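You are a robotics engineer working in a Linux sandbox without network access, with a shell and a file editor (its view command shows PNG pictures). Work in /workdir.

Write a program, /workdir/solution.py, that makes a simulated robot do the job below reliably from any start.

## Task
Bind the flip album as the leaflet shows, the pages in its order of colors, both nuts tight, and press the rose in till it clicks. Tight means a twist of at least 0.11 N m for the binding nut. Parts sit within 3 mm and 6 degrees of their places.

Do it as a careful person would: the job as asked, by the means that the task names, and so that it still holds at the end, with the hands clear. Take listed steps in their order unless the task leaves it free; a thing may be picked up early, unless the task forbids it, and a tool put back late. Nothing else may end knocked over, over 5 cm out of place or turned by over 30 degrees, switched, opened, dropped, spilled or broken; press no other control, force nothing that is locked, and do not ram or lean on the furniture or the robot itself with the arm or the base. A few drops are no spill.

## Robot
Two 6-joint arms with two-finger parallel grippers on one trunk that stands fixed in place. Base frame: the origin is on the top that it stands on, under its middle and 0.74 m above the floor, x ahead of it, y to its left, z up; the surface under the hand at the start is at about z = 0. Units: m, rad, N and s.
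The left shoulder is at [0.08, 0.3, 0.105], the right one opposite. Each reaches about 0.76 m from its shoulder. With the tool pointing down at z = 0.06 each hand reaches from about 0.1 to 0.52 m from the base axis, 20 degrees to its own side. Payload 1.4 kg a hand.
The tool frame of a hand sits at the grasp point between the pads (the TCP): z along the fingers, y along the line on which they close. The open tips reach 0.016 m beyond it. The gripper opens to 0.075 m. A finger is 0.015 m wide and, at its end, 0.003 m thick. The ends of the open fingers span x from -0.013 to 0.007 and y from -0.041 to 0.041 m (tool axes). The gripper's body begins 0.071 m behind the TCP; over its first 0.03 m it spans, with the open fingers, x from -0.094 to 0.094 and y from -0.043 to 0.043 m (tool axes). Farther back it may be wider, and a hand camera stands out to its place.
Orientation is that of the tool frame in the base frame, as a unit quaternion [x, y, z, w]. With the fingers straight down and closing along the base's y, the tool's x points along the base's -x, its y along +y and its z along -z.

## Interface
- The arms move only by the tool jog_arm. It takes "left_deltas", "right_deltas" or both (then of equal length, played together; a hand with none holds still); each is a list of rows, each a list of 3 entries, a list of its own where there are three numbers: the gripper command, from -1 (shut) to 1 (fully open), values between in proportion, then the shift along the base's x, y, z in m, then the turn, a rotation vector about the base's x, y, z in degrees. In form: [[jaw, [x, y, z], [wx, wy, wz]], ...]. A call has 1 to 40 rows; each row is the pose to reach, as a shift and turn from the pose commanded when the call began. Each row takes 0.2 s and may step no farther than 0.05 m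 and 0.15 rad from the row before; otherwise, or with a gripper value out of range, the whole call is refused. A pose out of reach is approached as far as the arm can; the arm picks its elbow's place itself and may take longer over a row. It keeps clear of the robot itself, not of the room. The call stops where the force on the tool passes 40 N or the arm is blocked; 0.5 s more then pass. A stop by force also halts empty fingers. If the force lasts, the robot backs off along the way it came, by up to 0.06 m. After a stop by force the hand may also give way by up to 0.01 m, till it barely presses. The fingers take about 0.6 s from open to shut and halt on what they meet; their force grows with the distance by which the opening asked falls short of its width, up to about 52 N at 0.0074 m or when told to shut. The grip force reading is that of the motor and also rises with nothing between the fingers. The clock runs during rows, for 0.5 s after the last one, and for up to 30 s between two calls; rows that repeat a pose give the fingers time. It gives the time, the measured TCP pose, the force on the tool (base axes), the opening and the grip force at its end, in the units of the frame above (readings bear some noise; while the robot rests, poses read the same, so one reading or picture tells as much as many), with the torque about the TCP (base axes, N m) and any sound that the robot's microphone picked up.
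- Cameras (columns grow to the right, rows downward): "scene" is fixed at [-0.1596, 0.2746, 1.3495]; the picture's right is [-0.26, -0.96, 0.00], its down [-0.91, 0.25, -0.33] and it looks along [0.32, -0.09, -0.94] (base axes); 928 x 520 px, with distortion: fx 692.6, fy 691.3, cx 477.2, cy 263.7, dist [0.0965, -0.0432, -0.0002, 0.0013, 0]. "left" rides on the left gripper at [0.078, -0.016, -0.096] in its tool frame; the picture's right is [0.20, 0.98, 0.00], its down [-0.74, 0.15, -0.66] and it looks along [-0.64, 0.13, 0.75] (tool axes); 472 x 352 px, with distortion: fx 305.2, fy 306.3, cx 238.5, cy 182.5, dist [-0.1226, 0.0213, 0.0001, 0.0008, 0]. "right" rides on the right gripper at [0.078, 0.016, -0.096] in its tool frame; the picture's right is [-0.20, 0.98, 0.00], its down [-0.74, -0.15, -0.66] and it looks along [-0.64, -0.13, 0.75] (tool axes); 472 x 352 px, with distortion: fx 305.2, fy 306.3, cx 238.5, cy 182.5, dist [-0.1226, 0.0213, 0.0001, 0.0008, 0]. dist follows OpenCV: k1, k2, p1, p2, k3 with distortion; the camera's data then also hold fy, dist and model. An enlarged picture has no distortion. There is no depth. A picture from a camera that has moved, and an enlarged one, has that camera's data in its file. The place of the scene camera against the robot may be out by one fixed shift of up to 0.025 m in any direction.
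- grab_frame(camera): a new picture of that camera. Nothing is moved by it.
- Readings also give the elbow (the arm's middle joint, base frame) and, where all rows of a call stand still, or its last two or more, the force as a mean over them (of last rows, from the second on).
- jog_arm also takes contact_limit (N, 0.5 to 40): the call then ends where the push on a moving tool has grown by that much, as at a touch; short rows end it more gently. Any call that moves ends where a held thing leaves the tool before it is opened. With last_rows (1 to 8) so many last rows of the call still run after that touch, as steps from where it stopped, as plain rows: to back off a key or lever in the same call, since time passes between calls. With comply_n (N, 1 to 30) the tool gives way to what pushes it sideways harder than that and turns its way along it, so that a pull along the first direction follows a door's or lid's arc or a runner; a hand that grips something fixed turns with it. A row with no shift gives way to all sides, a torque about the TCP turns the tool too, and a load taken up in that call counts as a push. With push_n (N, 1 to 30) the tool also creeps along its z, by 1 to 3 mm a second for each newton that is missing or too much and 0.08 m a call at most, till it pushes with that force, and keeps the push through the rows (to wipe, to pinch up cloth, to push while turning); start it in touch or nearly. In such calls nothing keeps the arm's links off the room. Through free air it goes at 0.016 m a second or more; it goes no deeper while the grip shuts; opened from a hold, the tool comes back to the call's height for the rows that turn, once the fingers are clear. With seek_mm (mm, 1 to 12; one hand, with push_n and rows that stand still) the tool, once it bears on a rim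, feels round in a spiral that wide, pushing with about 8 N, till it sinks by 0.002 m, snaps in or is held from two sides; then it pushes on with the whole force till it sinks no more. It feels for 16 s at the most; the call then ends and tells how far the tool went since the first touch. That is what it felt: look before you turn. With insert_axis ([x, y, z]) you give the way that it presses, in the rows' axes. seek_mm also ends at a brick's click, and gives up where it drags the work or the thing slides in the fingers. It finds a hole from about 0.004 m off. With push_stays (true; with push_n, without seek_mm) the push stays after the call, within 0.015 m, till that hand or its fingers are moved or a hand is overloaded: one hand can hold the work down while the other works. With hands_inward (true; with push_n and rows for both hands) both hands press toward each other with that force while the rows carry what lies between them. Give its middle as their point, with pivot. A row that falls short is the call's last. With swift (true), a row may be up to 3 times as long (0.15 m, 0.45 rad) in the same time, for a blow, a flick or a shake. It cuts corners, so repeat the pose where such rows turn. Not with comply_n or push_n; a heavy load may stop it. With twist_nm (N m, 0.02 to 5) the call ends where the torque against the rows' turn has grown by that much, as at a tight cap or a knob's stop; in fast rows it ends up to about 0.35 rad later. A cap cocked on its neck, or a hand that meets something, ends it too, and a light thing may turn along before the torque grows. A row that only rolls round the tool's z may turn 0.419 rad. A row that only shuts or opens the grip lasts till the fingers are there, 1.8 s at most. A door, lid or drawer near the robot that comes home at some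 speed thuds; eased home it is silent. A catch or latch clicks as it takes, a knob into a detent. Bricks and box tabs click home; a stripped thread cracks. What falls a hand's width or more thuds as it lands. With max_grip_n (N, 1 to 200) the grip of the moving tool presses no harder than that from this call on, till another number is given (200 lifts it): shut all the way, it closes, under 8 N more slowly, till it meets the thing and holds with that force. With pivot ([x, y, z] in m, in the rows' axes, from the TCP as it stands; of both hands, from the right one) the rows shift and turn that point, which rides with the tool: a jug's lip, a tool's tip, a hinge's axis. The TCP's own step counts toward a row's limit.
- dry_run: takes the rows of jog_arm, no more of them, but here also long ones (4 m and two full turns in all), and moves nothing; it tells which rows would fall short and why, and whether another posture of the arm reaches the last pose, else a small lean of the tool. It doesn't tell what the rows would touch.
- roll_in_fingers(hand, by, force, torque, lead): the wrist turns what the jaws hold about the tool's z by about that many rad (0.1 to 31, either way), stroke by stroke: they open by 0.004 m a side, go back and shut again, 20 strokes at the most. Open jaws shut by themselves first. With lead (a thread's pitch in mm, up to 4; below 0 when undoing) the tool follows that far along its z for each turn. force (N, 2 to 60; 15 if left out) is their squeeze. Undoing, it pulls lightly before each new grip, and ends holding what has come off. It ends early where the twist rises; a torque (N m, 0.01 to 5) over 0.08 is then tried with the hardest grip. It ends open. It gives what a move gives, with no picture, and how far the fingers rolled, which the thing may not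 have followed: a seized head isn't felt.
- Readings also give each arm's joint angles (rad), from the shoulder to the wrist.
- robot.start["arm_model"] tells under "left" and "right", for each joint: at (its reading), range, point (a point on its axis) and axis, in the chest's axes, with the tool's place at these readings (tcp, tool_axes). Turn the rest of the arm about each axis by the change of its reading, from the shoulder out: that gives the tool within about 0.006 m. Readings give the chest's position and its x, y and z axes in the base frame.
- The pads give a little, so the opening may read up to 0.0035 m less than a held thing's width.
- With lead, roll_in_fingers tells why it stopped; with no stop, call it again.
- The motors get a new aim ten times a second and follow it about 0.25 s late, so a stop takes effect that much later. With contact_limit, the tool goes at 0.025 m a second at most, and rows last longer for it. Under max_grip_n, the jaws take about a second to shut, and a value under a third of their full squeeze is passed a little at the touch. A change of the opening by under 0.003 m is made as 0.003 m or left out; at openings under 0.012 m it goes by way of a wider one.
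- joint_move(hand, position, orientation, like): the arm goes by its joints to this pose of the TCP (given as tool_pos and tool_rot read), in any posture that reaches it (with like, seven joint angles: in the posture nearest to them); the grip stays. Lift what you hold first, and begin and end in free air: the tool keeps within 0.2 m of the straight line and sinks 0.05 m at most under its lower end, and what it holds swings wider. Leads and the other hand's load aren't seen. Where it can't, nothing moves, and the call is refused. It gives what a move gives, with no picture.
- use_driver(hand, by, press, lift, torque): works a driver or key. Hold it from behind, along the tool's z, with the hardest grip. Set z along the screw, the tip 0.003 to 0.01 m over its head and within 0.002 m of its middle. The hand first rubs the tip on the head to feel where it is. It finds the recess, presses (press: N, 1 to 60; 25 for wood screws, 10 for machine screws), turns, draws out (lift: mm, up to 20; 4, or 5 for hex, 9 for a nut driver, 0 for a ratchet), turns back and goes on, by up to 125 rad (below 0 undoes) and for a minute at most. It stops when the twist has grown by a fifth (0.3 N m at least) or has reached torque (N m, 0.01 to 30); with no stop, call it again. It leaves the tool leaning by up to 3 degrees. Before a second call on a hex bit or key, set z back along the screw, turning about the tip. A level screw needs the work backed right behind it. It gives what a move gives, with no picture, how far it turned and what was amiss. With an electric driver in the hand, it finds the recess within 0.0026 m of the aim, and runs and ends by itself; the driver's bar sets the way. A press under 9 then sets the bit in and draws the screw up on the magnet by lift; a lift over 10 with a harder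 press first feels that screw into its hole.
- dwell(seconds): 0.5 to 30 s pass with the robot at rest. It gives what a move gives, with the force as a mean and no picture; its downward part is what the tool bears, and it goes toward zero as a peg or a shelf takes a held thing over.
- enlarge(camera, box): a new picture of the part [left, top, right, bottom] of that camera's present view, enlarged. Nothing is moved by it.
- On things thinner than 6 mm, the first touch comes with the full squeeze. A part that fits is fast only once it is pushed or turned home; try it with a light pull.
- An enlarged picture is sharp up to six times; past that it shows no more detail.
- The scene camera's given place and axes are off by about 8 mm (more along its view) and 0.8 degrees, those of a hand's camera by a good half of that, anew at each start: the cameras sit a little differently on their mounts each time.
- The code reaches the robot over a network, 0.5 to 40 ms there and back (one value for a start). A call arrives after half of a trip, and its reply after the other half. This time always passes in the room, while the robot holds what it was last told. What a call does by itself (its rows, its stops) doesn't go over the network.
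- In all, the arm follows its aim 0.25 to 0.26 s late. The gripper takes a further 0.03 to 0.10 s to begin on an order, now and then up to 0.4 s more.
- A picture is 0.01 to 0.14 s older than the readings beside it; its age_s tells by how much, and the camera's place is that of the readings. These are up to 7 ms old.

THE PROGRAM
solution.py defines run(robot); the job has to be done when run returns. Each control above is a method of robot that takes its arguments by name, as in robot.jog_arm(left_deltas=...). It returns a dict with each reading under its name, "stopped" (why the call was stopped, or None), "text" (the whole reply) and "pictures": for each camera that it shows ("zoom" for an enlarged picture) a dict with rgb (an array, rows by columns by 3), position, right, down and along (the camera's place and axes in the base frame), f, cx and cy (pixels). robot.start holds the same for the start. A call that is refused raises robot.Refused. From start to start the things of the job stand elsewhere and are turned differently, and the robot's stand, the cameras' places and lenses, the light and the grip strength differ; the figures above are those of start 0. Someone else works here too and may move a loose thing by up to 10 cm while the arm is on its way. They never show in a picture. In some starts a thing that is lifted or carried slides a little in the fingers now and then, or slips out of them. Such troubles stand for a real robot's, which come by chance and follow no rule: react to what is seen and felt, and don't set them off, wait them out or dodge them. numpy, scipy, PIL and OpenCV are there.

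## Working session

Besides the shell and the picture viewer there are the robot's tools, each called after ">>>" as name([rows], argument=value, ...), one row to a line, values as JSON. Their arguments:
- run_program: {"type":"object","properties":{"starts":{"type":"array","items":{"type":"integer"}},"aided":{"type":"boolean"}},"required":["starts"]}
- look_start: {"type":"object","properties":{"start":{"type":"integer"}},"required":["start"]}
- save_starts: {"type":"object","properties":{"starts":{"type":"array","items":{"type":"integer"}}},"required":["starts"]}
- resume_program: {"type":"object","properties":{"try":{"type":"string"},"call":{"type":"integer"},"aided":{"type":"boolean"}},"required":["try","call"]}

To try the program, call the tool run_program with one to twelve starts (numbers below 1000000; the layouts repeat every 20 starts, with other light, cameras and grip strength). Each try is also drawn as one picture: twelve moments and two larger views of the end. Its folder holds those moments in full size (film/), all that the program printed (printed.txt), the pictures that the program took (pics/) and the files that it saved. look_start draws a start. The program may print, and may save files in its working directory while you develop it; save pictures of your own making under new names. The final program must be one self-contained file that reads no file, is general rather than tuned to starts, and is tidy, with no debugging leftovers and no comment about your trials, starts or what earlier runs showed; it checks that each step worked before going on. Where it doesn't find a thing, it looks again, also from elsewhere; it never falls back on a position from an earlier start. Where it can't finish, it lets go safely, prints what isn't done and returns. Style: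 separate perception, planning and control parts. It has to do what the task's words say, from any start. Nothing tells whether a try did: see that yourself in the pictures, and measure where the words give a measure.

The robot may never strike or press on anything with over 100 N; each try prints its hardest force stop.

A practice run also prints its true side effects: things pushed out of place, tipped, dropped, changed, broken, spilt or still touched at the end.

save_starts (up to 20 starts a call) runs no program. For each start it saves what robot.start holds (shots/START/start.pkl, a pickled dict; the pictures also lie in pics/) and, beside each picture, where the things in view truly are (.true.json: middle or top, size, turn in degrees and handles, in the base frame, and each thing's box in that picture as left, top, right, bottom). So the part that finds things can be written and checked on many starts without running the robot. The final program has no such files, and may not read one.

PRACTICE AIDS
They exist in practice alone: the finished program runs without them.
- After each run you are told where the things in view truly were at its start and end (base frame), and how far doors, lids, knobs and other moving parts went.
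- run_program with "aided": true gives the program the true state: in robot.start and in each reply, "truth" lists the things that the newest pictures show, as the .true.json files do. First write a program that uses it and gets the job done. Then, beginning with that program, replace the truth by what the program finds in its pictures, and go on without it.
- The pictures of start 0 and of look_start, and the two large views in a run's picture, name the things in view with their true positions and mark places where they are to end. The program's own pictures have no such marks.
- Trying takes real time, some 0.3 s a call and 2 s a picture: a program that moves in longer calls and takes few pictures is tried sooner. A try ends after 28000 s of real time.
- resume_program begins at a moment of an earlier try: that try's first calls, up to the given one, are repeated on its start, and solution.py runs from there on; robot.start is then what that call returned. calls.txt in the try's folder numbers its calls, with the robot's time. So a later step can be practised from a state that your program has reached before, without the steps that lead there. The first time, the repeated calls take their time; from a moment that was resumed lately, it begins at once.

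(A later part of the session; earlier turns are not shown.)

```bash
cd /workdir && cat src/e_world.py src/f_plan.py
```

```text
# ------------------------------------------------------------------------------------------- world model

class Thing:
    """A loose part and where it was last seen or put. It is lost when that place is no more than a hint."""

    def __init__(self, model, place):
        self.model, self.place, self.lost = model, place, False

    @property
    def name(self):
        return self.model.name

    @property
    def position(self):
        return self.place[:3, 3]

    @property
    def bottom(self):
        return lowest(self.place, self.model.points)

    def boxes(self):
        return [(self.place, *self.model.bounds)]

    def match(self, view, seen, reach, hidden=None):
        raise NotImplementedError

    def fit(self, view, seen, reaches, hidden=None, **prior):
        return fit_edges(view, lambda at, reach: self.match(view, at, reach, hidden), seen, reaches, model=self.model, **prior)


class Flat(Thing):
    """A cover, page or spacer."""

    def match(self, view, seen, reach, hidden=None):
        return match_board(view, self.model, seen, reach, hidden=hidden)

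    def is_clear(self, fit):
        return fit.share > 0.72 and fit.count > 60 and fit.spread < 1.0 * MM and looks_right(fit.view, self.model, fit.seen)

    def fit_near(self, view, place):
        """The best fit within about a centimetre of a place."""
        fits = []
        for offset in np.vstack([np.zeros(2), ring(6) * 6 * MM, ring(8) * 12 * MM]):
            guess = inverse(view.camera) @ place @ pose(None, (*offset, 0))
            fits.append(self.fit(view, guess, (8, 5, 3, 2), information=lying_prior(1)))
            if fits[-1].share > 0.9 and self.is_clear(fits[-1]):
                break
        return max(fits, key=lambda fit: fit.share + self.is_clear(fit))

    def find(self, view):
        """Fits of parts of this kind anywhere in a picture."""
        for height, slack, share in ((0.012, 3, 0.84), (0.04, 3, 0.84), (0.02, 6, 0.74)):
            fits = find_boards(view, [self.name], slack, height, share)
            if fits:
                break
        return fits


class Round(Thing):
    """A nut or the rose."""

    def match(self, view, seen, reach, hidden=None):
        return match_outline(view, self.model.pieces, seen, reach, hidden=hidden)

    def is_clear(self, fit):
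        as_expected = length((fit.world[:3, 3] - self.position)[:2]) < 4 * MM and fit.share + fit.agreement > 1.05
        return ((as_expected or (fit.share + fit.agreement > 1.15 and min(fit.share, fit.agreement) > 0.42)) and fit.count > 24
                and -8 * MM < lowest(fit.world, self.model.points) < 0.07)

    def resting(self, fit, levels):
        """The fit's pose, moved along the line of sight onto the level that it is seen to rest on."""
        place = fit.world
        if tilt_of(place) < 7 * DEG:
            place = pose(None, place[:3, 3])
        drop = min((lowest(place, self.model.points) - level for level in levels), key=abs)
        sight = place[:3, 3] - fit.view.camera[:3, 3]
        return shifted(place, -sight * drop / sight[2]) if abs(drop) < 3.2 * MM else place


class Album(Flat):
    """The back cover with the layers that are on its posts and what is fixed on top."""

    def __init__(self, place, layers=None, fittings=None):
        super().__init__(BOARDS["back"], place)
        self.layers, self.fittings = layers or [(self.model, np.eye(4))], fittings or []

    @property
    def top(self):
        return sum(board.thickness for board, _ in self.layers)

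    @property
    def height(self):
        return max([POST_TOP] + [place[2, 3] + part.top for part, place in self.fittings])

    @staticmethod
    def seat(board, z):
        return flat_pose(0, HOLE_Y - board.hole_y, z, 0)

    def with_layer(self, board):
        return Album(self.place, self.layers + [(board, self.seat(board, self.top))])

    def with_fitting(self, part, place):
        return Album(self.place, self.layers, self.fittings + [(part, place)])

    def boxes(self):
        low, high = self.model.bounds
        panel = self.layers[-1][0].height - self.layers[-1][0].thickness
        posts = [(self.place, (x - 5 * MM, HOLE_Y - 3 * MM, 0), (x + 5 * MM, HOLE_Y + 3 * MM, POST_TOP)) for x in (-HOLE_X, HOLE_X)]
        fittings = [(self.place @ place, *(part.bounds * (0.9, 0.9, 1))) for part, place in self.fittings]
        return [(self.place, low, (high[0], high[1], self.top + panel))] + posts + fittings

    def match(self, view, seen, reach, hidden=None):
        """By the tips of the posts and by the uppermost page or cover."""
        hidden = (view.hidden if hidden is None else hidden).copy()
        for part, place in self.fittings:
            view.hide(apply(seen @ place, part.points), 3, hidden)
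        matches = [match_outline(view, [POST_THREAD], seen, reach, pose(None, hole), hidden) for hole in self.model.holes()]
        board, place = self.layers[-1]
        if board.name == "spacer":
            view.hide(apply(seen @ place, board.corners(1 * MM)), 2, hidden)
            board, place = self.layers[-2]
        return Matches.joined(matches + [match_board(view, board, seen, reach, place, hidden)])

    @staticmethod
    def share_of_posts(fit):
        """The part of the posts' outline that a fit finds, of all that should show."""
        on_posts = fit.matches.expected & (fit.matches.groups < 2 * Matches.GROUP_STEP)
        return (fit.good[on_posts].sum() + 0.5) / (on_posts.sum() + 1)

    def is_clear(self, fit):
        return fit.share > 0.72 and fit.count > 90 and fit.spread < 1.0 * MM and self.share_of_posts(fit) > 0.3

    def find(self, view):
        guesses = [fit.seen @ flat_pose(0, 0, 0, yaw) @ inverse(place) for board, place in self.layers[-2:]
                   for fit in find_boards(view, [board.name], 2, MAT_TOP + place[2, 3], 0.6)
                   for yaw in ((0, np.pi) if board.name == "spacer" else (0,))]
        fits = [self.fit(view, guess, (5, 3, 2), information=lying_prior(1)) for guess in guesses]
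        return [fit for fit in fits if self.is_clear(fit)]


def fixed_boxes():
    """The robot's own pole and arm bases, and the wall at its right."""
    spans = [((-0.05, -0.045, 0), (0.045, 0.045, 0.6)), ((-1, -1, 0), (1, -0.42, 1))]
    for y in (-0.3, 0.3):
        spans += [((0.03, y - 0.03, 0), (0.09, y + 0.03, 0.12)), ((0.02, y - 0.1, 0), (0.1, y + 0.1, 0.008))]
    return [(np.eye(4), low, high) for low, high in spans]


def rest_boxes(board, place):
    """The two rails on which a board lies."""
    reach = board.half_width + 15 * MM
    return [(place, (x - 5 * MM, -reach, -9 * MM), (x + 5 * MM, reach, -0.5 * MM)) for x in (-30 * MM, 30 * MM)]


class World:
    MAT_SIZE = np.array([0.57, 0.78])

    def __init__(self):
        self.things, self.fixed, self.mat = [], fixed_boxes(), np.eye(4)

    def add_kit(self):
        """The mat, the leaning leaflet and the rose's holder have their places round the spacers."""
        spacer = sorted(self.named("spacer"), key=lambda thing: thing.position[1])[2].place
        self.mat = levelled(spacer, 0) @ flat_pose(0, 0, 0, 0 if spacer[0, 0] > 0 else np.pi) @ pose(None, EX * 40 * MM)
        self.fixed += [(self.mat @ pose(turn(EY * 25 * DEG), EX * 47 * MM), (0, -0.23, 0), (0.05, 0.23, 0.3)),
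                       (self.mat, (0.09, -0.23, -0.1), (0.5, 0.23, 0.15)),
                       (self.mat, (-0.2, 0.29, MAT_TOP), (-0.15, 0.34, 20 * MM))]

    def depth_on_mat(self, point):
        """How far a point lies within the mat's edge."""
        return float((self.MAT_SIZE / 2 - np.abs(apply(inverse(self.mat), point)[:2])).min())

    def is_open(self, point):
        """Whether a point lies outside all tall fixtures."""
        return Obstacles([box for box in self.fixed if box[2][2] > 0.1]).clearance(point[None]) > 5 * MM

    def named(self, name):
        return [thing for thing in self.things if thing.name == name]

    def obstacles(self, *left_out):
        return Obstacles(self.fixed + [box for thing in self.things if thing not in left_out for box in thing.boxes()])

    def is_taken(self, thing, point):
        """Whether another part of the same kind is known to be at a point."""
        twins = [other.position for other in self.named(thing.name) if other is not thing]
        for album in self.named("back"):
            twins += [apply(album.place, place[:3, 3]) for model, place in album.layers[1:] + album.fittings if model is thing.model]
        return any(length((point - twin) * (1, 1, 0.3)) < 14 * MM for twin in twins)


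# ---------------------------------------------------------------------------------------------- planning

SAFE_HEIGHT = 75 * MM


class Obstacles:
    """Boxes that the hand keeps clear of, each given by a pose and its two far corners in that frame."""

    def __init__(self, boxes):
        self.frames = np.array([inverse(place) for place, _, _ in boxes])
        low, high = (np.array([box[index] for box in boxes], float) for index in (1, 2))
        self.middles, self.halves = (low + high) / 2, (high - low) / 2

    def clearance(self, points):
        local = np.einsum("bij,nj->bni", self.frames[:, :3, :3], points) + self.frames[:, None, :3, 3]
        outside = np.abs(local - self.middles[:, None]) - self.halves[:, None]
        return float((np.linalg.norm(np.maximum(outside, 0), axis=2) + np.minimum(outside.max(2), 0)).min())


def joint_line(chain, start, goal, step=0.1):
    count = int(max(np.abs(goal - start).max() / step, length(chain.hand(goal)[:3, 3] - chain.hand(start)[:3, 3]) / 0.03))
    return list(np.linspace(start, goal, count + 2)[1:])


def straight_line(chain, start, goal, step, lever=0.1):
    """Joint angles along a straight line from the joint angles start to the pose goal."""
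    first = chain.hand(start)
    count = int(max(length(goal[:3, 3] - first[:3, 3]) / step, length(turn_vector(goal[:3, :3] @ first[:3, :3].T)) / 0.08)) + 1
    path = [start]
    for index in range(1, count + 1):
        path.append(chain.nearest(between(first, goal, index / count), path[-1], lever, spare=0.015)[0])
    return path[1:]


def climb(chain, joints, points, height, outward=0.0):
    """The way up till all points are above a height. Where the arm ends, the hand leans."""
    path = []
    for _ in range(3):
        hand = chain.hand(joints)
        missing = height - lowest(hand, points)
        if missing < 3 * MM:
            break
        way = EZ + turn(EZ * chain.bearing(hand[:3, 3])) @ EX * outward
        path += straight_line(chain, joints, shifted(hand, way * missing), 15 * MM, lever=0.02)
        joints = path[-1]
    return path


def roll_about(chain, joints, axis, angle, sink):
    """Joint angles that turn the hand, a little lower, clockwise about the vertical through a point of its own frame."""
    hand, path = raised(chain.hand(joints), -sink), [joints]
    point = apply(hand, axis)
    for part in np.linspace(0, angle, int(angle / 0.13) + 2)[1:]:
        rotation = turn(-EZ * part)
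        path.append(chain.nearest(pose(rotation, point - rotation @ point) @ hand, path[-1], spare=0.015)[0])
    return path[1:]


def routes(chain, start, goal, points, obstacles, height=SAFE_HEIGHT):
    """Ways up, across and down, the best first. points are those of the hand and its load in the tool's frame."""
    def room(path):
        hands = [chain.hand(joints) for joints in path]
        return min(min(lowest(hand, points) - height + 20 * MM, obstacles.clearance(apply(hand, points))) for hand in hands)

    def way_out(joints, extra, wide):
        hand = chain.hand(joints)
        close = wide and chain.radius(hand[:3, 3]) < 0.2
        path = [joints] + climb(chain, joints, points, height + extra, 0.7 * close)
        if close:
            hand = chain.hand(path[-1])
            path += straight_line(chain, path[-1], pose(hand[:3, :3], chain.around(0.22, chain.bearing(hand[:3, 3]), hand[2, 3])), 20 * MM)
        return path

    tight = []
    for wide, extra in itertools.product((False, True), (0, 20 * MM, 45 * MM)):
        up, down = way_out(start, extra, wide), way_out(goal, extra, wide)
        middle = (up[-1] + down[-1]) / 2
        over = chain.nearest(pose(chain.hand(middle)[:3, :3], chain.around(0.27, middle[0] * chain.axes[0, 2], 0.13)), middle, 0.02)[0]
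        for across in (joint_line(chain, up[-1], down[-1]),
                       joint_line(chain, up[-1], over) + joint_line(chain, over, down[-1])):
            path, free = up[1:] + across + down[-2::-1], room(across)
            if min(map(chain.elbow_room, path)) < min(chain.elbow_room(start) - 2 * MM, 0):
                continue
            if free > 10 * MM:
                yield path
            else:
                tight.append((free, path))
    for _, path in sorted(tight, key=lambda entry: -entry[0]):
        yield path


def viewpoints(chain, mount, target, distance, roll, obstacles):
    """Joint angles at which the camera sees a target clear of the fingers, the best first."""
    bearing, points = chain.bearing(target), hand_points(FULL_OPENING)
    options = [(abs(tilt) + abs(swing) / 2 + penalty, tilt, swing, aside, nearer)
               for tilt in range(-40, 50, 8) for swing in range(-100, 101, 25)
               for aside, nearer, penalty in ((0, 0, 0), (0, 0.04, 25), (-0.45, 0.01, 45), (0.45, 0.01, 45))]
    for _, tilt, swing, aside, nearer in sorted(options):
        rotation = hand_rotation(bearing, tilt * DEG) @ turn(-EZ * (roll + swing * DEG))
        hand = pose(rotation, target - rotation @ apply(mount, unit(np.array([aside, -0.2, 1])) * (distance - nearer)))
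        if lowest(hand, points) > SAFE_HEIGHT and obstacles.clearance(apply(hand, points)) > 15 * MM:
            joints = chain.solve(hand, spare=0.06)
            if joints is not None:
                yield joints


class Grip:
    """A way to hold a part: the hand's pose in the part's frame, the jaw's opening before, and the squeeze."""

    def __init__(self, hand, opening, force, cost, room=2.5 * MM):
        self.hand, self.opening, self.force, self.cost, self.room = hand, opening, force, cost, room

    @property
    def pitch(self):
        """The angle between the fingers and the part's own downward direction."""
        return float(np.arccos(np.clip(-self.hand[2, 2], -1, 1)))


def tips_at(rotation, x, y, z):
    """The hand's pose with the middle of its tips over x, y and their lowest corner at z."""
    middle = rotation @ (EZ * TIP)
    return pose(rotation, np.array([x, y, z + TIP_HALF_WIDTH * abs(rotation[2, 0])]) - middle)


def floor_under(thing):
    return MAT_TOP if thing.bottom > MAT_TOP / 2 else 0.0


def board_grips(thing):
    """Grips across a board's long edges. On a rest the tips reach below it; on the table they touch that."""
    board, grips = thing.model, []
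    for (margin, room, penalty), along in itertools.product(((15, 2.5, 0), (8, 1.0, 40), (6, -2.5, 120)), (0, -14, 14, -28, 28)):
        opening = board.width + margin * MM
        for tilt, heading in itertools.product((0, 8, 14, 20, 26, 32, -8, -16, -28), (0, np.pi)):
            hand = tips_at(hand_rotation(heading, tilt * DEG), along * MM, 0, -3.2 * MM)
            lack = max(floor_under(thing) - 1 * MM - lowest(thing.place @ hand, hand_points(opening)), 0)
            if lack < board.thickness + 2 * MM:
                grips.append(Grip(raised(hand, lack), opening, 12, abs(tilt - 3) + 1.5 * abs(along) + penalty, room * MM))
    return grips


def turned_grips(thing, chain, view):
    """Grips across a round part's waist. They cost less the more they run along its axis and the freer they land."""
    part, axis, grips = thing.model, thing.place[:3, 2], []
    lean, bearing = np.arctan2(axis[1], axis[0]), chain.bearing(thing.position)
    headings = (lean, lean + np.pi) if abs(axis[2]) < np.cos(10 * DEG) else bearing + np.arange(-120, 121, 15) * DEG
    for heading, tilt, (margin, penalty) in itertools.product(headings, range(-40, 41, 5), ((14, 0), (8, 10))):
        rotation, opening = hand_rotation(heading, tilt * DEG), part.width + margin * MM
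        hand, points = pose(rotation, thing.position - rotation[:, 2] * (TIP - part.depth)), hand_points(opening)
        lack = max(thing.bottom + 3 * MM - lowest(hand, points), 0)
        if lack < part.depth + 1 * MM:
            hand = shifted(hand, -rotation[:, 2] * lack / abs(rotation[2, 2]))
            grip = Grip(inverse(thing.place) @ hand, opening, 14, penalty + abs(wrap(heading - bearing)) * 2, 1.5 * MM)
            grip.cost += grip.pitch / DEG
            if view is not None:
                low = apply(hand, points)
                low = low[(low[:, 2] < thing.bottom + 18 * MM) & ~view.covers(apply(thing.place, part.points), low)]
                grip.cost += 4 * view.clutter(low).sum() if len(low) else 0
            grips.append(grip)
    return grips


def backed_off(hand, distance):
    """A pose on the way in to another: between straight above it and straight behind it."""
    return shifted(hand, unit(EZ - hand[:3, 2]) * distance)


def can_work_at(chain, hand, opening, obstacles, lift=15 * MM, room=2.5 * MM):
    """Joint angles for a pose from which the hand can also rise straight, or None."""
    if obstacles.clearance(apply(hand, hand_points(opening))) < room:
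        return None
    joints = chain.solve(hand, spare=0.05)
    if joints is None or chain.nearest(raised(hand, lift), joints, spare=0.04)[1] > 0.3 * MM:
        return None
    return joints


def spots_for(thing, giver, taker, world, keep_off):
    """Level poses on the table, clear of known things, for one arm to put a thing and one to take it; the best first."""
    footprint, obstacles = thing.model.points * (1, 1, 0) + EZ * 5 * MM, world.obstacles(thing)
    spots = []
    for x, y in itertools.product(np.arange(0.08, 0.42, 0.02), np.arange(-0.14, 0.62, 0.02)):
        point = np.array([x, y, 0])
        floor = MAT_TOP * (world.depth_on_mat(point) > 0)
        strain = max(giver.radius(point) - 0.38, 0) + max(taker.radius(point) - 0.35, 0) + max(0.24 - length(point), 0)
        if giver.radius(point) > 0.2 and 0.2 < taker.radius(point) < 0.42 and strain < 0.12 and length((point - keep_off)[:2]) > 0.11:
            for yaw in (0, 45, 90, 135) if isinstance(thing, Flat) else (0,):
                spot = flat_pose(x, y, floor, yaw * DEG)
                room = min(obstacles.clearance(apply(spot, footprint)), abs(world.depth_on_mat(point)), 40 * MM)
                if room > 18 * MM:
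                    spots.append((length(point - thing.position) / 2 + 3 * strain - 5 * room, spot))
    return [spot for _, spot in sorted(spots, key=lambda entry: entry[0])]


def ways_to_set_down(thing, grip, spot):
    """Poses of a held thing on a spot, the most upright first."""
    if isinstance(thing, Flat):
        return [spot, spot @ flat_pose(0, 0, 0, np.pi)]
    rotations = [hand_rotation(heading * DEG, tilt * DEG) @ grip.hand[:3, :3].T for tilt in range(-40, 41, 5) for heading in range(0, 360, 30)]
    rotations = [rotation for rotation in rotations if tilt_of(rotation) < max(tilt_of(thing.place) + 3 * DEG, 8 * DEG)]
    return [pose(rotation, (*spot[:2, 3], thing.model.standing(rotation, spot[2, 3]))) for rotation in sorted(rotations, key=tilt_of)]


def album_site(world, chain):
    """On the mat between the page rests, with the spine away from the arm."""
    pages = np.mean([thing.position for thing in world.things if thing.name in PAGE_ORDER + ("front",)], 0)
    spacers = np.mean([thing.position for thing in world.named("spacer")], 0)
    site = pages + unit(pages - spacers) * 68 * MM
    return flat_pose(site[0], site[1], MAT_TOP, chain.bearing(site) - np.pi / 2)
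```

```bash
cd /workdir && cat src/g_control.py src/h_look.py
```

```text
# ----------------------------------------------------------------------------------------------- control

class Arm:
    """Moves one arm by its calibrated model, makes up for the friction of its joints and takes its pictures."""

    LAG = np.array([5, 9, 12, 7, 8, 7]) * 1e-3
    GIVE = 0.9 * MM

    def __init__(self, robot, side):
        self.robot, self.side = robot, side
        self.chain, self.sounds = CalibratedChain(robot.start, side), []
        self.note(robot.start)
        self.given_mount = inverse(self.reading) @ View(robot.start["pictures"][side]).reported
        self.mount = self.given_mount
        self.aim, self.goal, self.sense, self.doubt = self.reading, self.joints, np.zeros(6), 0.9
        self.jaw, self.held, self.parked = FULL_OPENING, None, True
        self.views = weakref.WeakSet()

    def note(self, reply):
        self.reply = reply
        self.reading = pose(Rotation.from_quat(reply[self.side + "_tool_rot"]).as_matrix(), reply[self.side + "_tool_pos"])
        coarse = np.array(reply[self.side + "_joint angles"])[Chain.USED]
        self.joints = 0.3 * coarse + 0.7 * self.chain.plain.nearest(self.reading, coarse, spare=-0.2)[0]
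        self.opening = reply[self.side + "_opening"]
        self.sounds += [str(reply["heard"])] if reply.get("heard") else []
        self.force, self.torque = (np.array(reply[self.side + name]) for name in ("_wrist_force", "_wrist_torque"))

    @property
    def hand(self):
        return self.chain.hand(self.joints)

    def look(self):
        return self.adopt(View(self.robot.grab_frame(camera=self.side)["pictures"][self.side]))

    def look_closely(self, view, target, size):
        """An enlarged picture of what lies round a point that the present view shows."""
        whole = np.array([view.width, view.height])
        half = whole / 2 * np.clip(size * view.focal[1] / view.height / apply(inverse(view.camera), target)[2], 1 / 6, 0.7)
        low = np.clip(view.project(target) - half, 0, whole - 2 * half)
        box = [int(value) for value in (*low, *(low + 2 * half))]
        return self.adopt(View(self.robot.enlarge(camera=self.side, box=box)["pictures"]["zoom"]))

    def adopt(self, view):
        view.joints, view.opening = self.joints, self.opening
        self.views.add(view)
        self.update(view)
        return view

    def update(self, view):
        view.camera = self.chain.hand(view.joints) @ self.mount
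        view.hide_fingers(self.mount)

    def commands(self, path, pace=1):
        """Poses that lead each joint by its lag, close enough together to be rows."""
        poses = [self.aim]
        for joints in path:
            step = joints - self.goal
            self.sense = np.where(np.abs(step) > 0.0012, np.sign(step), self.sense)
            self.goal = joints
            last, target = poses[-1], self.chain.plain.hand(joints + self.LAG * self.sense)
            gap = pose_vector(inverse(last) @ target)
            count = int(max(length(gap[:3]) / 0.048, length(gap[3:]) / 0.145) / pace) + 1
            poses += [between(last, target, (index + 1) / count) for index in range(count)]
        return poses[1:]

    def row(self, aim):
        return [2 * self.jaw / FULL_OPENING - 1, (aim[:3, 3] - self.aim[:3, 3]).tolist(),
                (turn_vector(aim[:3, :3] @ self.aim[:3, :3].T) / DEG).tolist()]

    def jog(self, rows, aim, **options):
        """Tells whether the rows, which end at the aim, ran without a stop."""
        self.note(self.robot.jog_arm(**{self.side + "_deltas": rows}, **options))
        self.aim, self.parked = aim, False
        arrived = not self.reply["stopped"] and "out of reach" not in self.reply["text"]
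        if not arrived:
            self.lose_aim()
        return arrived

    def follow(self, path, free=True, **options):
        """Runs through joint angles; tells whether it got to the end without a stop."""
        pace = 2 if options.get("swift") else 1
        poses = self.commands(path[::-pace][::-1] or [self.goal], pace)
        for first in range(0, len(poses), 40):
            part = poses[first:first + 40]
            if not self.jog([self.row(aim) for aim in part], part[-1], **options):
                return False
        if free:
            self.aim = between(self.aim, self.chain.plain.hand(self.joints + self.LAG * self.sense), self.doubt)
            self.doubt = max(0.3, 0.6 * self.doubt)
        return True

    def lose_aim(self):
        """The robot has set a new aim by itself; the next free moves will show where."""
        self.aim, self.goal, self.sense, self.doubt = self.reading, self.joints, np.zeros(6), 0.9

    def rebase(self):
        """Makes the next move start from where the hand is, not from where it was sent."""
        self.goal = self.joints
        self.aim = self.chain.plain.hand(self.joints + self.LAG * self.sense)

    def try_out(self, path):
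        rows = [self.row(self.chain.plain.hand(joints)) for joints in path[::-1][::len(path) // 40 + 1][::-1]]
        try:
            return self.robot.dry_run(**{self.side + "_deltas": rows})["text"]
        except self.robot.Refused:
            return ""

    def travel(self, joints, points, obstacles, height=SAFE_HEIGHT, **options):
        """Takes the best way that the robot's own body leaves free; tells whether it arrived."""
        for path in routes(self.chain, self.goal, joints, points, obstacles, height):
            if "would meet" not in self.try_out(path):
                return self.follow(path + [joints] * (4 if options else 1), **options)
        return False

    def holds(self, width):
        return abs(self.opening - width + 1.2 * MM) < 3 * MM

    def slide(self, hand, step=10 * MM, lever=0.1, **options):
        return self.follow(straight_line(self.chain, self.goal, hand, step, lever), **options)

    def ease_to(self, hand, run_up=9 * MM, stages=3):
        """Comes to a pose from above in stages, each joint moving one way only, and corrects the aim after each."""
        joints = self.chain.nearest(hand, self.goal, spare=0.015)[0]
        way = joints - self.chain.nearest(raised(hand, run_up), joints, spare=0.015)[0]
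        way = np.where(np.abs(way) > 0.003, np.sign(way), 1) * np.maximum(np.abs(way), 0.009)
        path = straight_line(self.chain, self.goal, self.chain.hand(joints - 1.4 * way), 15 * MM)
        for left in np.linspace(1, 0, stages + 1):
            self.doubt = max(self.doubt, 0.6)
            if not self.follow(path + [joints - left * way] * 2):
                return False
            path = []
        return True

    def settle(self, hand, tolerance=1.0 * MM, **approach):
        """Tells whether the hand came to a pose closely enough; its height counts half."""
        for _ in range(3):
            if not self.ease_to(hand, **approach):
                return False
            if gap_between(raised(self.hand, (hand[2, 3] - self.hand[2, 3]) / 2), hand) < tolerance:
                return True
        return gap_between(self.hand, hand) < 3 * tolerance

    def lower(self, distance, overtravel=3 * MM, step=3 * MM, **options):
        """Goes on straight down from where the hand is; it may come to rest on something."""
        self.rebase()
        goal = raised(self.hand, -distance)
        extra = 0.0
        while self.slide(raised(goal, -extra), step, free=False, **options):
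            missing = self.hand[2, 3] - goal[2, 3]
            if missing < 0.4 * MM or extra >= overtravel:
                return True
            extra = min(extra + missing + 0.3 * MM, overtravel)
        return False

    def touch_down(self):
        """Goes down till the hand or its load meets something."""
        self.lower(self.hand[2, 3] - TIP, overtravel=0, step=5 * MM, contact_limit=6)

    def roll(self, axis, angle, sink=0.0, **options):
        """Turns clockwise about the vertical through a point of the hand, then stands still for a steady reading."""
        self.rebase()
        path = roll_about(self.chain, self.joints, axis, angle, sink)
        return self.follow(path + path[-1:] * 2, free=False, **options)

    def press(self, force, seconds, **options):
        """Pushes along the fingers. The robot moves its aim for that, and leaves it there."""
        return self.jog([self.row(self.aim)] * round(seconds / 0.2), self.aim, push_n=force, **options)

    def stop_pressing(self):
        """Takes the aim back along the force on the hand till that is gone."""
        for _ in range(4):
            if length(self.force) > 2.5:
                aim = shifted(self.aim, self.force * self.GIVE)
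                self.jog([self.row(aim)] * 2, aim)
        self.lose_aim()

    def set_jaw(self, opening, force=None):
        """Moves the fingers, with the joints' lead taken back so that the hand stays where it is."""
        self.goal, self.sense = self.joints, np.zeros(6)
        aim = self.commands([self.goal])[-1]
        rows = [self.row(aim)]
        self.jaw = float(np.clip(opening, 0, FULL_OPENING))
        self.jog(rows + [self.row(aim)] * 3, aim, **({} if force is None else {"max_grip_n": force}))


# ------------------------------------------------------------------------------------------------ looking

# Where each arm looks first, and where it looks for what is still missing: radius, bearing and roll in degrees.
SURVEY = {"left": [(0.40, -15, 0), (0.50, -42, 0), (0.40, -58, 0), (0.34, -55, -70), (0.25, -48, 0), (0.17, -45, 0),
                   (0.25, -10, 0), (0.30, 5, 70), (0.40, 25, 0), (0.18, 50, 0), (0.38, 55, 0)],
          "right": [(0.44, -2, 0), (0.42, 18, 0), (0.45, 42, 0), (0.36, 58, 50), (0.36, 48, -60), (0.24, 45, 0),
                    (0.20, 100, 0), (0.22, 5, 0)]}
OUTSKIRTS = {"left": [(0.11, 40, 0), (0.11, -30, 0), (0.20, -95, 0), (0.28, 30, -60), (0.22, 95, 0), (0.38, 85, 0),
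                      (0.52, 55, 0), (0.52, 30, 0), (0.52, 5, 0)],
             "right": [(0.11, 0, 0), (0.11, 65, 0), (0.28, 75, 0), (0.33, 25, 60), (0.33, -8, 0), (0.54, 0, 0), (0.54, 18, 0)]}
CLOSE_UP = 75 * MM


class Unfinished(Exception):
    """A step failed for good."""


class Lookout:
    """Finds things with the hands' cameras and keeps the world model and the calibration up to date."""

    def __init__(self, arms, world):
        self.arms, self.world = arms, world
        self.calibration = Calibration(arms)

    def park(self, arm):
        if not arm.parked:
            arm.jaw = FULL_OPENING
            arm.parked = arm.travel(arm.chain.rest, hand_points(FULL_OPENING), self.world.obstacles())

    def make_room_for(self, arm):
        for other in self.arms:
            if other is not arm:
                self.park(other)

    def may_stand_at(self, arm, joints):
        """Whether a hand stays clear of the other arm's parking place and of the body. Near that, the robot is asked."""
        hand = arm.chain.hand(joints)
        if (apply(hand, hand_points(FULL_OPENING))[:, 1] * np.sign(arm.chain.points[0, 1])).min() < -0.195:
            return False
        if arm.chain.radius(hand[:3, 3]) > 0.21 and length(hand[:2, 3]) > 0.19:
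            return True
        self.make_room_for(arm)
        return "no clear posture" not in arm.try_out([joints])

    def look_at(self, arm, target, distance=0.27, roll=0.0):
        """A picture of a point, or None where the arm cannot see it."""
        obstacles = self.world.obstacles()
        for joints in itertools.islice(viewpoints(arm.chain, arm.mount, target, distance, roll, obstacles), 25):
            self.make_room_for(arm)
            arm.jaw = FULL_OPENING
            if self.may_stand_at(arm, joints) and arm.travel(joints, hand_points(FULL_OPENING), obstacles):
                return arm.look()
        return None

    def look_with_either(self, target, roll=0.0):
        for arm in sorted(self.arms, key=lambda arm: arm.chain.radius(target) + 0.15 * arm.parked):
            view = self.look_at(arm, target, 0.25 + max(target[2] - 0.03, 0), roll)
            if view is not None:
                return arm, view
        return None, None

    def sweep(self, arm, targets):
        for radius, bearing, roll in targets[arm.side]:
            view = self.look_at(arm, arm.chain.around(radius, bearing * DEG, 0.01), roll=roll * DEG)
            if view is not None:
                yield view

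    def views_for(self, hints):
        """Takes pictures of likely places, then of the first one's surroundings, then of the whole table."""
        targets = [(hint, 0) for hint in hints]
        if hints:
            targets += [(hints[0], 60), (hints[0], -60)] + [(hints[0] + np.r_[0.09 * out, 0], 0) for out in ring(6)]
        for target, roll in targets:
            arm, view = self.look_with_either(target, roll * DEG)
            if view is not None:
                yield arm, view
        for targets in (OUTSKIRTS, SURVEY):
            for arm in sorted(self.arms, key=lambda arm: arm.chain.radius(hints[0]) if hints else 0):
                for view in self.sweep(arm, targets):
                    yield arm, view

    def sight(self, arm, thing, view):
        """Updates a thing's place from a picture; tells whether that shows it about where it was."""
        if isinstance(thing, Round):
            return self.sight_closely(arm, thing, view, thing.position, [thing.place])
        fit = thing.fit_near(view, thing.place)
        say("sight", thing.name, fit.share, fit.count, pose_vector(inverse(thing.place) @ fit.world), fit.world[2, 3] * 1e3, tilt_of(fit.world) / DEG)
        if not thing.is_clear(fit):
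            return False
        thing.place = fit.world
        for level in (MAT_TOP, REST_TOP):
            if abs(thing.position[2] - level) < 2 * MM and tilt_of(thing.place) < 1.3 * DEG:
                mark = self.calibration.add(arm, fit, level)
                self.calibration.solve((4,))
                thing.place = mark.place
        return True

    def sight_closely(self, arm, thing, view, point, known=()):
        if not view.shows(view.project(point)):
            return False
        fit = fit_turned(arm.look_closely(view, point, CLOSE_UP), thing.model, point, known)
        say("close", thing.name, fit.share, fit.count, fit.agreement, fit.world[:3, 3], tilt_of(fit.world) / DEG, lowest(fit.world, thing.model.points) * 1e3)
        if not (thing.is_clear(fit) and self.world.is_open(fit.world[:3, 3])) or self.world.is_taken(thing, fit.world[:3, 3]):
            return False
        thing.place = thing.resting(fit, (0, MAT_TOP, REST_TOP + 4 * MM))
        return True

    def candidates(self, thing, views):
        """Likely places of a round part in these pictures, the likeliest first."""
        points = []
        for score, point in sorted((entry for view in views for entry in turned_candidates(view, thing.model)), key=lambda entry: -entry[0]):
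            if (score > 1.0 and self.world.is_open(point) and not self.world.is_taken(thing, point)
                    and all(length((point - other)[:2]) > 20 * MM for other in points)):
                points.append(point)
        return points

    def spot(self, arm, thing, view):
        """Looks for a thing anywhere in a picture."""
        if isinstance(thing, Round):
            return any(self.sight_closely(arm, thing, view, point) for point in self.candidates(thing, [view])[:2])
        places = [fit.world for fit in thing.find(view) if not self.world.is_taken(thing, fit.world[:3, 3])]
        if places:
            thing.place = min(places, key=lambda place: length(place[:3, 3] - thing.position))
            say("spotted", thing.name, thing.position, turn_vector(thing.place[:3, :3]) / DEG)
        return bool(places)

    def locate(self, thing, hints=None):
        hints = [np.array([*thing.position[:2], 0.015])] if hints is None else hints
        if not any(self.spot(arm, thing, view) for arm, view in self.views_for(hints)):
            raise Unfinished(f"cannot find the {thing.name}")
        thing.lost = False

    def calibrate(self):
        """Looks over the table with both arms and calibrates them by the boards; gives the pictures and the boards."""
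        views = {}
        for arm in self.arms:
            views[arm] = list(self.sweep(arm, SURVEY))
            arm.mount = inverse(locate_mount(views[arm], arm.given_mount).seen)
            for view in views[arm]:
                arm.update(view)
                for fit in find_boards(view, PAGE_ORDER + ("front",), slack=3):
                    if fit.extent > 0.55:
                        self.calibration.add(arm, fit, REST_TOP, reach=0.1)
        self.calibration.solve((300, 100, 30, 10, 5))
        self.calibration.clear()
        fits = [(arm, fit) for arm in views for view in views[arm] for fit in find_boards(view, BOARDS)]
        for arm, fit in fits:
            if fit.model.name != "back":
                self.calibration.add(arm, fit, REST_TOP, reach=15 * MM)
        self.calibration.solve((10, 4, 4))
        return [view for arm in views for view in views[arm]], [fit for _, fit in fits]

    def survey(self):
        """Finds all parts of the album."""
        views, fits = self.calibrate()
        for name in ["back"] + LAYERS:
            thing = Album(np.eye(4)) if name == "back" else Flat(BOARDS[name], np.eye(4))
            own = [fit for fit in fits if fit.model.name == name and not self.world.is_taken(thing, fit.world[:3, 3])]
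            if own:
                thing.place = min(own, key=lambda fit: fit.spread).world
            else:
                self.locate(thing, [twin.position for twin in self.world.named(name)])
            self.world.things.append(thing)
            if abs(thing.position[2] - REST_TOP) < 4 * MM:
                self.world.fixed += rest_boxes(thing.model, levelled(thing.place, REST_TOP))
        self.world.add_kit()
        for part in (NUT, NUT, ROSE):
            thing = Round(part, np.eye(4))
            self.locate(thing, self.candidates(thing, views)[:3])
            self.world.things.append(thing)
```

```bash
cd /workdir && cat src/i_handle.py src/j_place.py
```

```text
# ----------------------------------------------------------------------------------------------- handling

HELD_PRIOR = pose_information(4 * MM, 0.7 * MM, 3 * MM, 2 * DEG, 8 * DEG, 1.5 * DEG)
JUST_GRIPPED_PRIOR = pose_information(3 * MM, 0.7 * MM, 0.6 * MM, 2 * DEG, 4 * DEG, 1.5 * DEG)
CARRY_HEIGHT = 55 * MM


class Setback(Exception):
    """A part has slipped, or what it was meant for is not as expected."""


class Handler:
    """Picks things up, carries them and puts them down."""

    def __init__(self, lookout, keep_off):
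        self.lookout, self.world, self.keep_off = lookout, lookout.world, keep_off
        self.left = lookout.arms[0]

    def reaches(self, arm, hand, opening, *left_out, **limits):
        joints = can_work_at(arm.chain, hand, opening, self.world.obstacles(*left_out), **limits)
        return joints is not None and self.lookout.may_stand_at(arm, joints)

    def choose_grip(self, arm, thing, suits, view=None, skip=0):
        """The cheapest grip that the arm can take and that suits what comes next, or None."""
        if arm.chain.radius(thing.position) > 0.66:
            return None
        grips, lift = (board_grips(thing), 15 * MM) if isinstance(thing, Flat) else (turned_grips(thing, arm.chain, view), 30 * MM)
        good = (grip for grip in sorted(grips, key=lambda grip: grip.cost)
                if self.reaches(arm, thing.place @ grip.hand, grip.opening, thing, lift=lift, room=grip.room) and suits(grip))
        first = list(itertools.islice(good, skip + 1))
        return first[-1] if first else None

    def approach(self, arm, thing, grip):
        """Goes above a thing and looks at it; gives the picture if it lies as thought, else finds it anew."""
        hand, before = thing.place @ grip.hand, thing.place
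        above = arm.chain.nearest(backed_off(hand, 70 * MM if isinstance(thing, Album) else 45 * MM), arm.chain.solve(hand), lever=0.02)[0]
        self.lookout.make_room_for(arm)
        arm.jaw = max(grip.opening, 50 * MM) if isinstance(thing, Round) else grip.opening
        if not arm.travel(above, hand_points(arm.jaw), self.world.obstacles()):
            return None
        view = arm.look()
        if not (self.lookout.sight(arm, thing, view) or self.lookout.spot(arm, thing, view)):
            self.lookout.locate(thing)
            return None
        turned = length(before[:3, 2] - thing.place[:3, 2]) / 3 if isinstance(thing, Round) else gap_between(before, thing.place) * 12
        return view if length(before[:3, 3] - thing.position) < 8 * MM and turned < 0.1 else None

    def pick(self, arm, thing, suits):
        """Takes a thing with a grip that suits what comes next and lifts it a little; None where there is none."""
        for attempt in range(7):
            grip = self.choose_grip(arm, thing, suits, skip=attempt // 2)
            if grip is None:
                return None
            view = self.approach(arm, thing, grip)
            grip = view and self.choose_grip(arm, thing, suits, view, skip=attempt // 2)
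            if not grip:
                continue
            hand, arm.jaw = thing.place @ grip.hand, grip.opening
            if length(turn_vector(hand[:3, :3] @ arm.hand[:3, :3].T)) > 12 * DEG and not self.approach(arm, thing, grip):
                continue
            if self.grasp(arm, thing, grip, shifted(hand, thing.position - (hand @ inverse(grip.hand))[:3, 3])):
                return grip
            self.let_go(arm, grip.opening)
        raise Unfinished(f"could not pick up the {thing.name}")

    def grasp(self, arm, thing, grip, hand):
        arm.jaw = grip.opening
        if not arm.settle(raised(hand, 20 * MM if isinstance(thing, Round) else 12 * MM), 1.5 * MM, stages=1):
            return False
        arm.lower(arm.hand[2, 3] - hand[2, 3], overtravel=1.5 * MM)
        arm.set_jaw(0, grip.force)
        say("grip", thing.name, grip.cost, arm.opening, arm.reply[arm.side + "_grip_force"], pose_vector(inverse(hand) @ arm.hand))
        self.lookout.calibration.disturb()
        arm.held = inverse(arm.hand) @ thing.place
        arm.held[1, 3] = inverse(grip.hand)[1, 3]
        if isinstance(thing, Round):
            axis = arm.held[:3, 2]
            arm.held[:3, :3] = turn(np.cross(axis, unit(axis * (1, 0, 1)))) @ arm.held[:3, :3]
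        prior = JUST_GRIPPED_PRIOR if isinstance(thing, Round) else HELD_PRIOR
        if not (arm.holds(thing.model.width) and self.measure_held(arm, thing, arm.look(), prior)):
            return False
        arm.slide(raised(hand, 15 * MM), step=5 * MM)
        return True

    def let_go(self, arm, opening, rise=25 * MM):
        arm.set_jaw(opening)
        arm.held = None
        arm.slide(raised(arm.hand, rise / 2), step=6 * MM, lever=0.03)
        arm.slide(backed_off(arm.hand, rise / 2), lever=0.03)

    def carry(self, arm, thing, hand, height=CARRY_HEIGHT):
        joints = arm.chain.nearest(hand, arm.chain.seed(hand), lever=0.03)[0]
        points = np.vstack([hand_points(thing.model.width), apply(arm.held, thing.model.points)])
        if not (arm.holds(thing.model.width) and arm.travel(joints, points, self.world.obstacles(thing), height)):
            raise Setback

    def measure_held(self, arm, thing, view, prior=HELD_PRIOR):
        """Updates how a thing sits in the fingers; tells whether the picture shows it there."""
        if isinstance(thing, Round):
            view = arm.look_closely(view, (arm.hand @ arm.held)[:3, 3], CLOSE_UP)
        fits = []
        for reaches in ((5, 3, 2), (16, 12, 8, 5, 3, 2)):
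            fits.append(thing.fit(view, inverse(arm.mount) @ arm.held, reaches, information=prior))
            say("held", fits[-1].share, fits[-1].count, pose_vector(inverse(arm.held) @ arm.mount @ fits[-1].seen))
            if fits[-1].share > 0.7:
                break
        fit = max(fits, key=lambda fit: fit.share)
        if fit.share < 0.5 or fit.count < 18:
            return False
        held = arm.mount @ fit.seen
        if isinstance(thing, Round):
            # The outline of a small part tells little about its distance, which is therefore left to the prior.
            sight, axes = held[:3, 3] - arm.mount[:3, 3], arm.held[:3, :3]
            weights = axes @ (prior.diagonal()[:3] * (1, 0, 1) * (sight @ axes))
            held = shifted(held, -sight * ((held - arm.held)[:3, 3] @ weights) / (sight @ weights))
            say("   moved", pose_vector(inverse(arm.held) @ held))
        arm.held = held
        return True

    def check_held(self, arm, thing, strictly=True):
        """Gives a picture of a held thing, and measures that. Strictly, the picture has to show it."""
        view = arm.look()
        if not (arm.holds(thing.model.width) and (self.measure_held(arm, thing, view) or not strictly)):
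            raise Setback
        return view

    def put(self, arm, thing, place, grip):
        """Sets a held thing down. Where the floor is higher than thought, the arm's give takes that up."""
        self.carry(arm, thing, raised(place @ grip.hand, 20 * MM), height=45 * MM)
        self.measure_held(arm, thing, arm.look())
        arm.ease_to(raised(place @ grip.hand, 10 * MM), stages=1)
        floor = lowest(place, thing.model.points)
        arm.lower(min(lowest(arm.hand @ arm.held, thing.model.points) - floor,
                      lowest(arm.hand, hand_points(grip.opening)) - min(floor, MAT_TOP) + 1 * MM), overtravel=1 * MM)
        thing.place = arm.hand @ arm.held if isinstance(thing, Round) else place
        self.let_go(arm, grip.opening)

    def attempt(self, arm, thing, suits, deliver):
        """Picks a thing up and delivers it; tells whether there was a grip for that.

        After a setback the thing goes back where it came from, or is looked for if it has left the hand.
        """
        grip = self.pick(arm, thing, suits)
        if grip is None:
            return False
        origin = thing.place
        for step in (lambda: deliver(grip), lambda: self.put(arm, thing, origin, grip)):
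            try:
                step()
                return True
            except Setback:
                say("SETBACK", thing.name, arm.opening, (arm.hand @ arm.held)[:3, 3])
                arm.set_jaw(0)
                if not arm.holds(thing.model.width):
                    break
                arm.slide(raised(arm.hand, max(CARRY_HEIGHT + 15 * MM - lowest(arm.hand @ arm.held, thing.model.points), 0)), 5 * MM)
        else:
            arm.touch_down()
        thing.place, thing.lost = arm.hand @ arm.held, True
        self.let_go(arm, grip.opening, 10 * MM)
        return True

    def free_spot(self, arm, thing):
        """A place on the table that this arm and the left one reach and that is seen to be bare."""
        spots = spots_for(thing, arm.chain, self.left.chain, self.world, self.keep_off)
        low, high = thing.model.bounds[:, :2] + np.array([[-12], [12]]) * MM
        footprint = np.array([(x, y, 3 * MM) for x in np.arange(low[0], high[0], 5 * MM) for y in np.arange(low[1], high[1], 5 * MM)])
        for _ in range(5):
            view = self.lookout.look_at(arm, spots[0][:3, 3]) if spots else None
            for spot in spots if view else []:
                if view.is_bare(apply(spot, footprint)):
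                    return spot
            spots = [spot for spot in spots if length(spot[:3, 3] - spots[0][:3, 3]) > 50 * MM]
        raise Unfinished(f"no room to set the {thing.name} down")

    def shift(self, thing):
        """Moves a thing to where the left arm gets at it well, as far upright as one move can; False without a grip."""
        options = [(self.choose_grip(arm, thing, lambda grip: True), arm) for arm in self.lookout.arms]
        for _, arm in sorted((option for option in options if option[0]), key=lambda option: option[0].cost):
            spot = self.free_spot(arm, thing)

            def way(grip):
                return next((place for place in ways_to_set_down(thing, grip, spot)
                             if self.reaches(arm, place @ grip.hand, grip.opening, thing, lift=25 * MM, room=5 * MM)), None)

            def deliver(grip):
                place = way(grip)
                say("rearrange", thing.name, arm.side, place[:3, 3], grip.pitch / DEG, tilt_of(place) / DEG)
                self.put(arm, thing, place, grip)

            if self.attempt(arm, thing, lambda grip: way(grip) is not None, deliver):
                self.lookout.locate(thing)
                return True
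        return False

    def rearrange(self, thing):
        """Shifts a thing, and its nearest neighbour first where that leaves no room for the fingers."""
        gap, neighbour = min(((Obstacles(other.boxes()).clearance(thing.position[None]), other)
                              for other in self.world.things if other is not thing), key=lambda entry: entry[0])
        if not (self.shift(thing) or (gap < 60 * MM and self.shift(neighbour) and self.shift(thing))):
            raise Unfinished(f"no way to take hold of the {thing.name}")

    def bring(self, thing, suits, deliver, is_done, prepare=lambda: None):
        """Has the left arm deliver a thing, as often as it takes till it is seen to be in its place."""
        for _ in range(10):
            if thing.lost:
                self.lookout.locate(thing)
            prepare()
            if not self.attempt(self.left, thing, suits, deliver):
                self.rearrange(thing)
            elif is_done():
                return
        raise Unfinished(f"the {thing.name} does not get to its place")


# ----------------------------------------------------------------------------------------------- the job

POSTS_PRIOR = pose_information(1.5 * MM, 1.5 * MM, 0.4 * MM, 0.1 * DEG, 0.1 * DEG, 0.4 * DEG)


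class Workplace:
    """Keeps the album at its site on the mat, where the left arm works on it."""

    def __init__(self, lookout):
        self.lookout, self.world, self.arm = lookout, lookout.world, lookout.arms[0]
        self.album = self.world.named("back")[0]
        self.site = album_site(self.world, self.arm.chain)
        self.handler = Handler(lookout, self.site[:3, 3])

    def is_in_the_way(self, thing):
        boards = Obstacles([box for other in self.world.things if isinstance(other, Flat) for box in other.boxes()])
        return (boards.clearance(apply(thing.place, thing.model.points)) < 1.5 * MM
                or Obstacles(Album(self.site).boxes()).clearance(thing.position[None]) < 28 * MM)

    def clear_the_way(self):
        """Takes small parts off the boards and off the album's site."""
        for thing in self.world.things:
            for _ in range(3):
                if isinstance(thing, Round) and self.is_in_the_way(thing):
                    self.handler.rearrange(thing)

    def view_album(self):
        """A picture from just above the album, along its spine."""
        arm, album = self.arm, self.album
        hand = levelled(album.place) @ pose(hand_rotation(0), (-28 * MM, 0, album.height + 32 * MM))
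        joints = arm.chain.solve(hand)
        self.lookout.make_room_for(arm)
        if arm.hand[2, 3] < hand[2, 3] - 2 * MM:
            arm.slide(raised(arm.hand, hand[2, 3] - arm.hand[2, 3]), lever=0.03)
        arm.jaw = FULL_OPENING
        if joints is not None and arm.travel(joints, hand_points(FULL_OPENING), self.world.obstacles(album), height=0.07):
            return arm.look()
        return self.lookout.look_at(arm, album.position) or arm.look()

    def find_album(self):
        for _ in range(4):
            view = self.view_album()
            if self.lookout.sight(self.arm, self.album, view):
                return view
            if not self.lookout.spot(self.arm, self.album, view):
                self.lookout.locate(self.album)
        raise Unfinished("cannot make out how the album lies")

    def is_at_site(self):
        offset = pose_vector(inverse(self.site) @ self.album.place)
        return (length(offset[:2]) < 30 * MM and abs(offset[2]) < 3.5 * MM
                and length(offset[3:5]) < 4 * DEG and abs(offset[5]) < 20 * DEG)

    def set_up(self):
        """Brings the album to its site unless it lies there."""
        def suits(grip):
            return self.handler.reaches(self.arm, self.site @ grip.hand, grip.opening, self.album)

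        def is_done():
            self.find_album()
            return self.is_at_site()

        if not self.is_at_site():
            self.handler.bring(self.album, suits, lambda grip: self.handler.put(self.arm, self.album, self.site, grip), is_done)

    def check_posts(self, thing):
        """Measures a held thing, and corrects the album's place from what shows of it beside that."""
        view = self.handler.check_held(self.arm, thing)
        hidden = view.hidden.copy()
        view.hide(apply(inverse(self.arm.mount) @ self.arm.held, thing.model.points), 4, hidden)
        fit = self.album.fit(view, inverse(view.camera) @ self.album.place, (5, 3, 2), hidden, information=POSTS_PRIOR)
        say("posts", fit.share, fit.count, self.album.share_of_posts(fit), pose_vector(inverse(self.album.place) @ fit.world))
        if not ((fit.count > 15 and fit.share > 0.45) or (fit.count > 6 and self.album.share_of_posts(fit) > 0.55)):
            raise Setback
        self.album.place = fit.world

    def was_delivered(self, thing):
        """Whether a thing was let go over the album. If not, the album is looked for anew."""
        if length((thing.position - self.album.position)[:2]) < 70 * MM:
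            return True
        self.find_album()
        return False

    def view_with(self, expected, from_afar=False):
        """Looks at the album as it should be now, and gives the picture."""
        view = (from_afar and self.lookout.look_at(self.arm, self.album.position, 0.24)) or self.view_album()
        if self.lookout.sight(self.arm, expected, view) or self.lookout.spot(self.arm, expected, view):
            self.album.place = expected.place
        return view

    def touch(self, point):
        """Sets the tips of the shut fingers on a point of the album."""
        arm = self.arm
        hand = self.album.place @ tips_at(hand_rotation(0), *point)
        above = raised(hand, max(self.album.height - point[2], 0) + 8 * MM)
        arm.set_jaw(0)
        arm.slide(raised(above, 15 * MM), step=15 * MM)
        arm.settle(above, 1.0 * MM, stages=1)
        arm.lower(arm.hand[2, 3] - hand[2, 3], overtravel=3 * MM, step=4 * MM)


class Step:
    """A part of the job, done at the workplace."""

    def __init__(self, work):
        self.work, self.world, self.arm, self.album, self.handler = work, work.world, work.arm, work.album, work.handler
```

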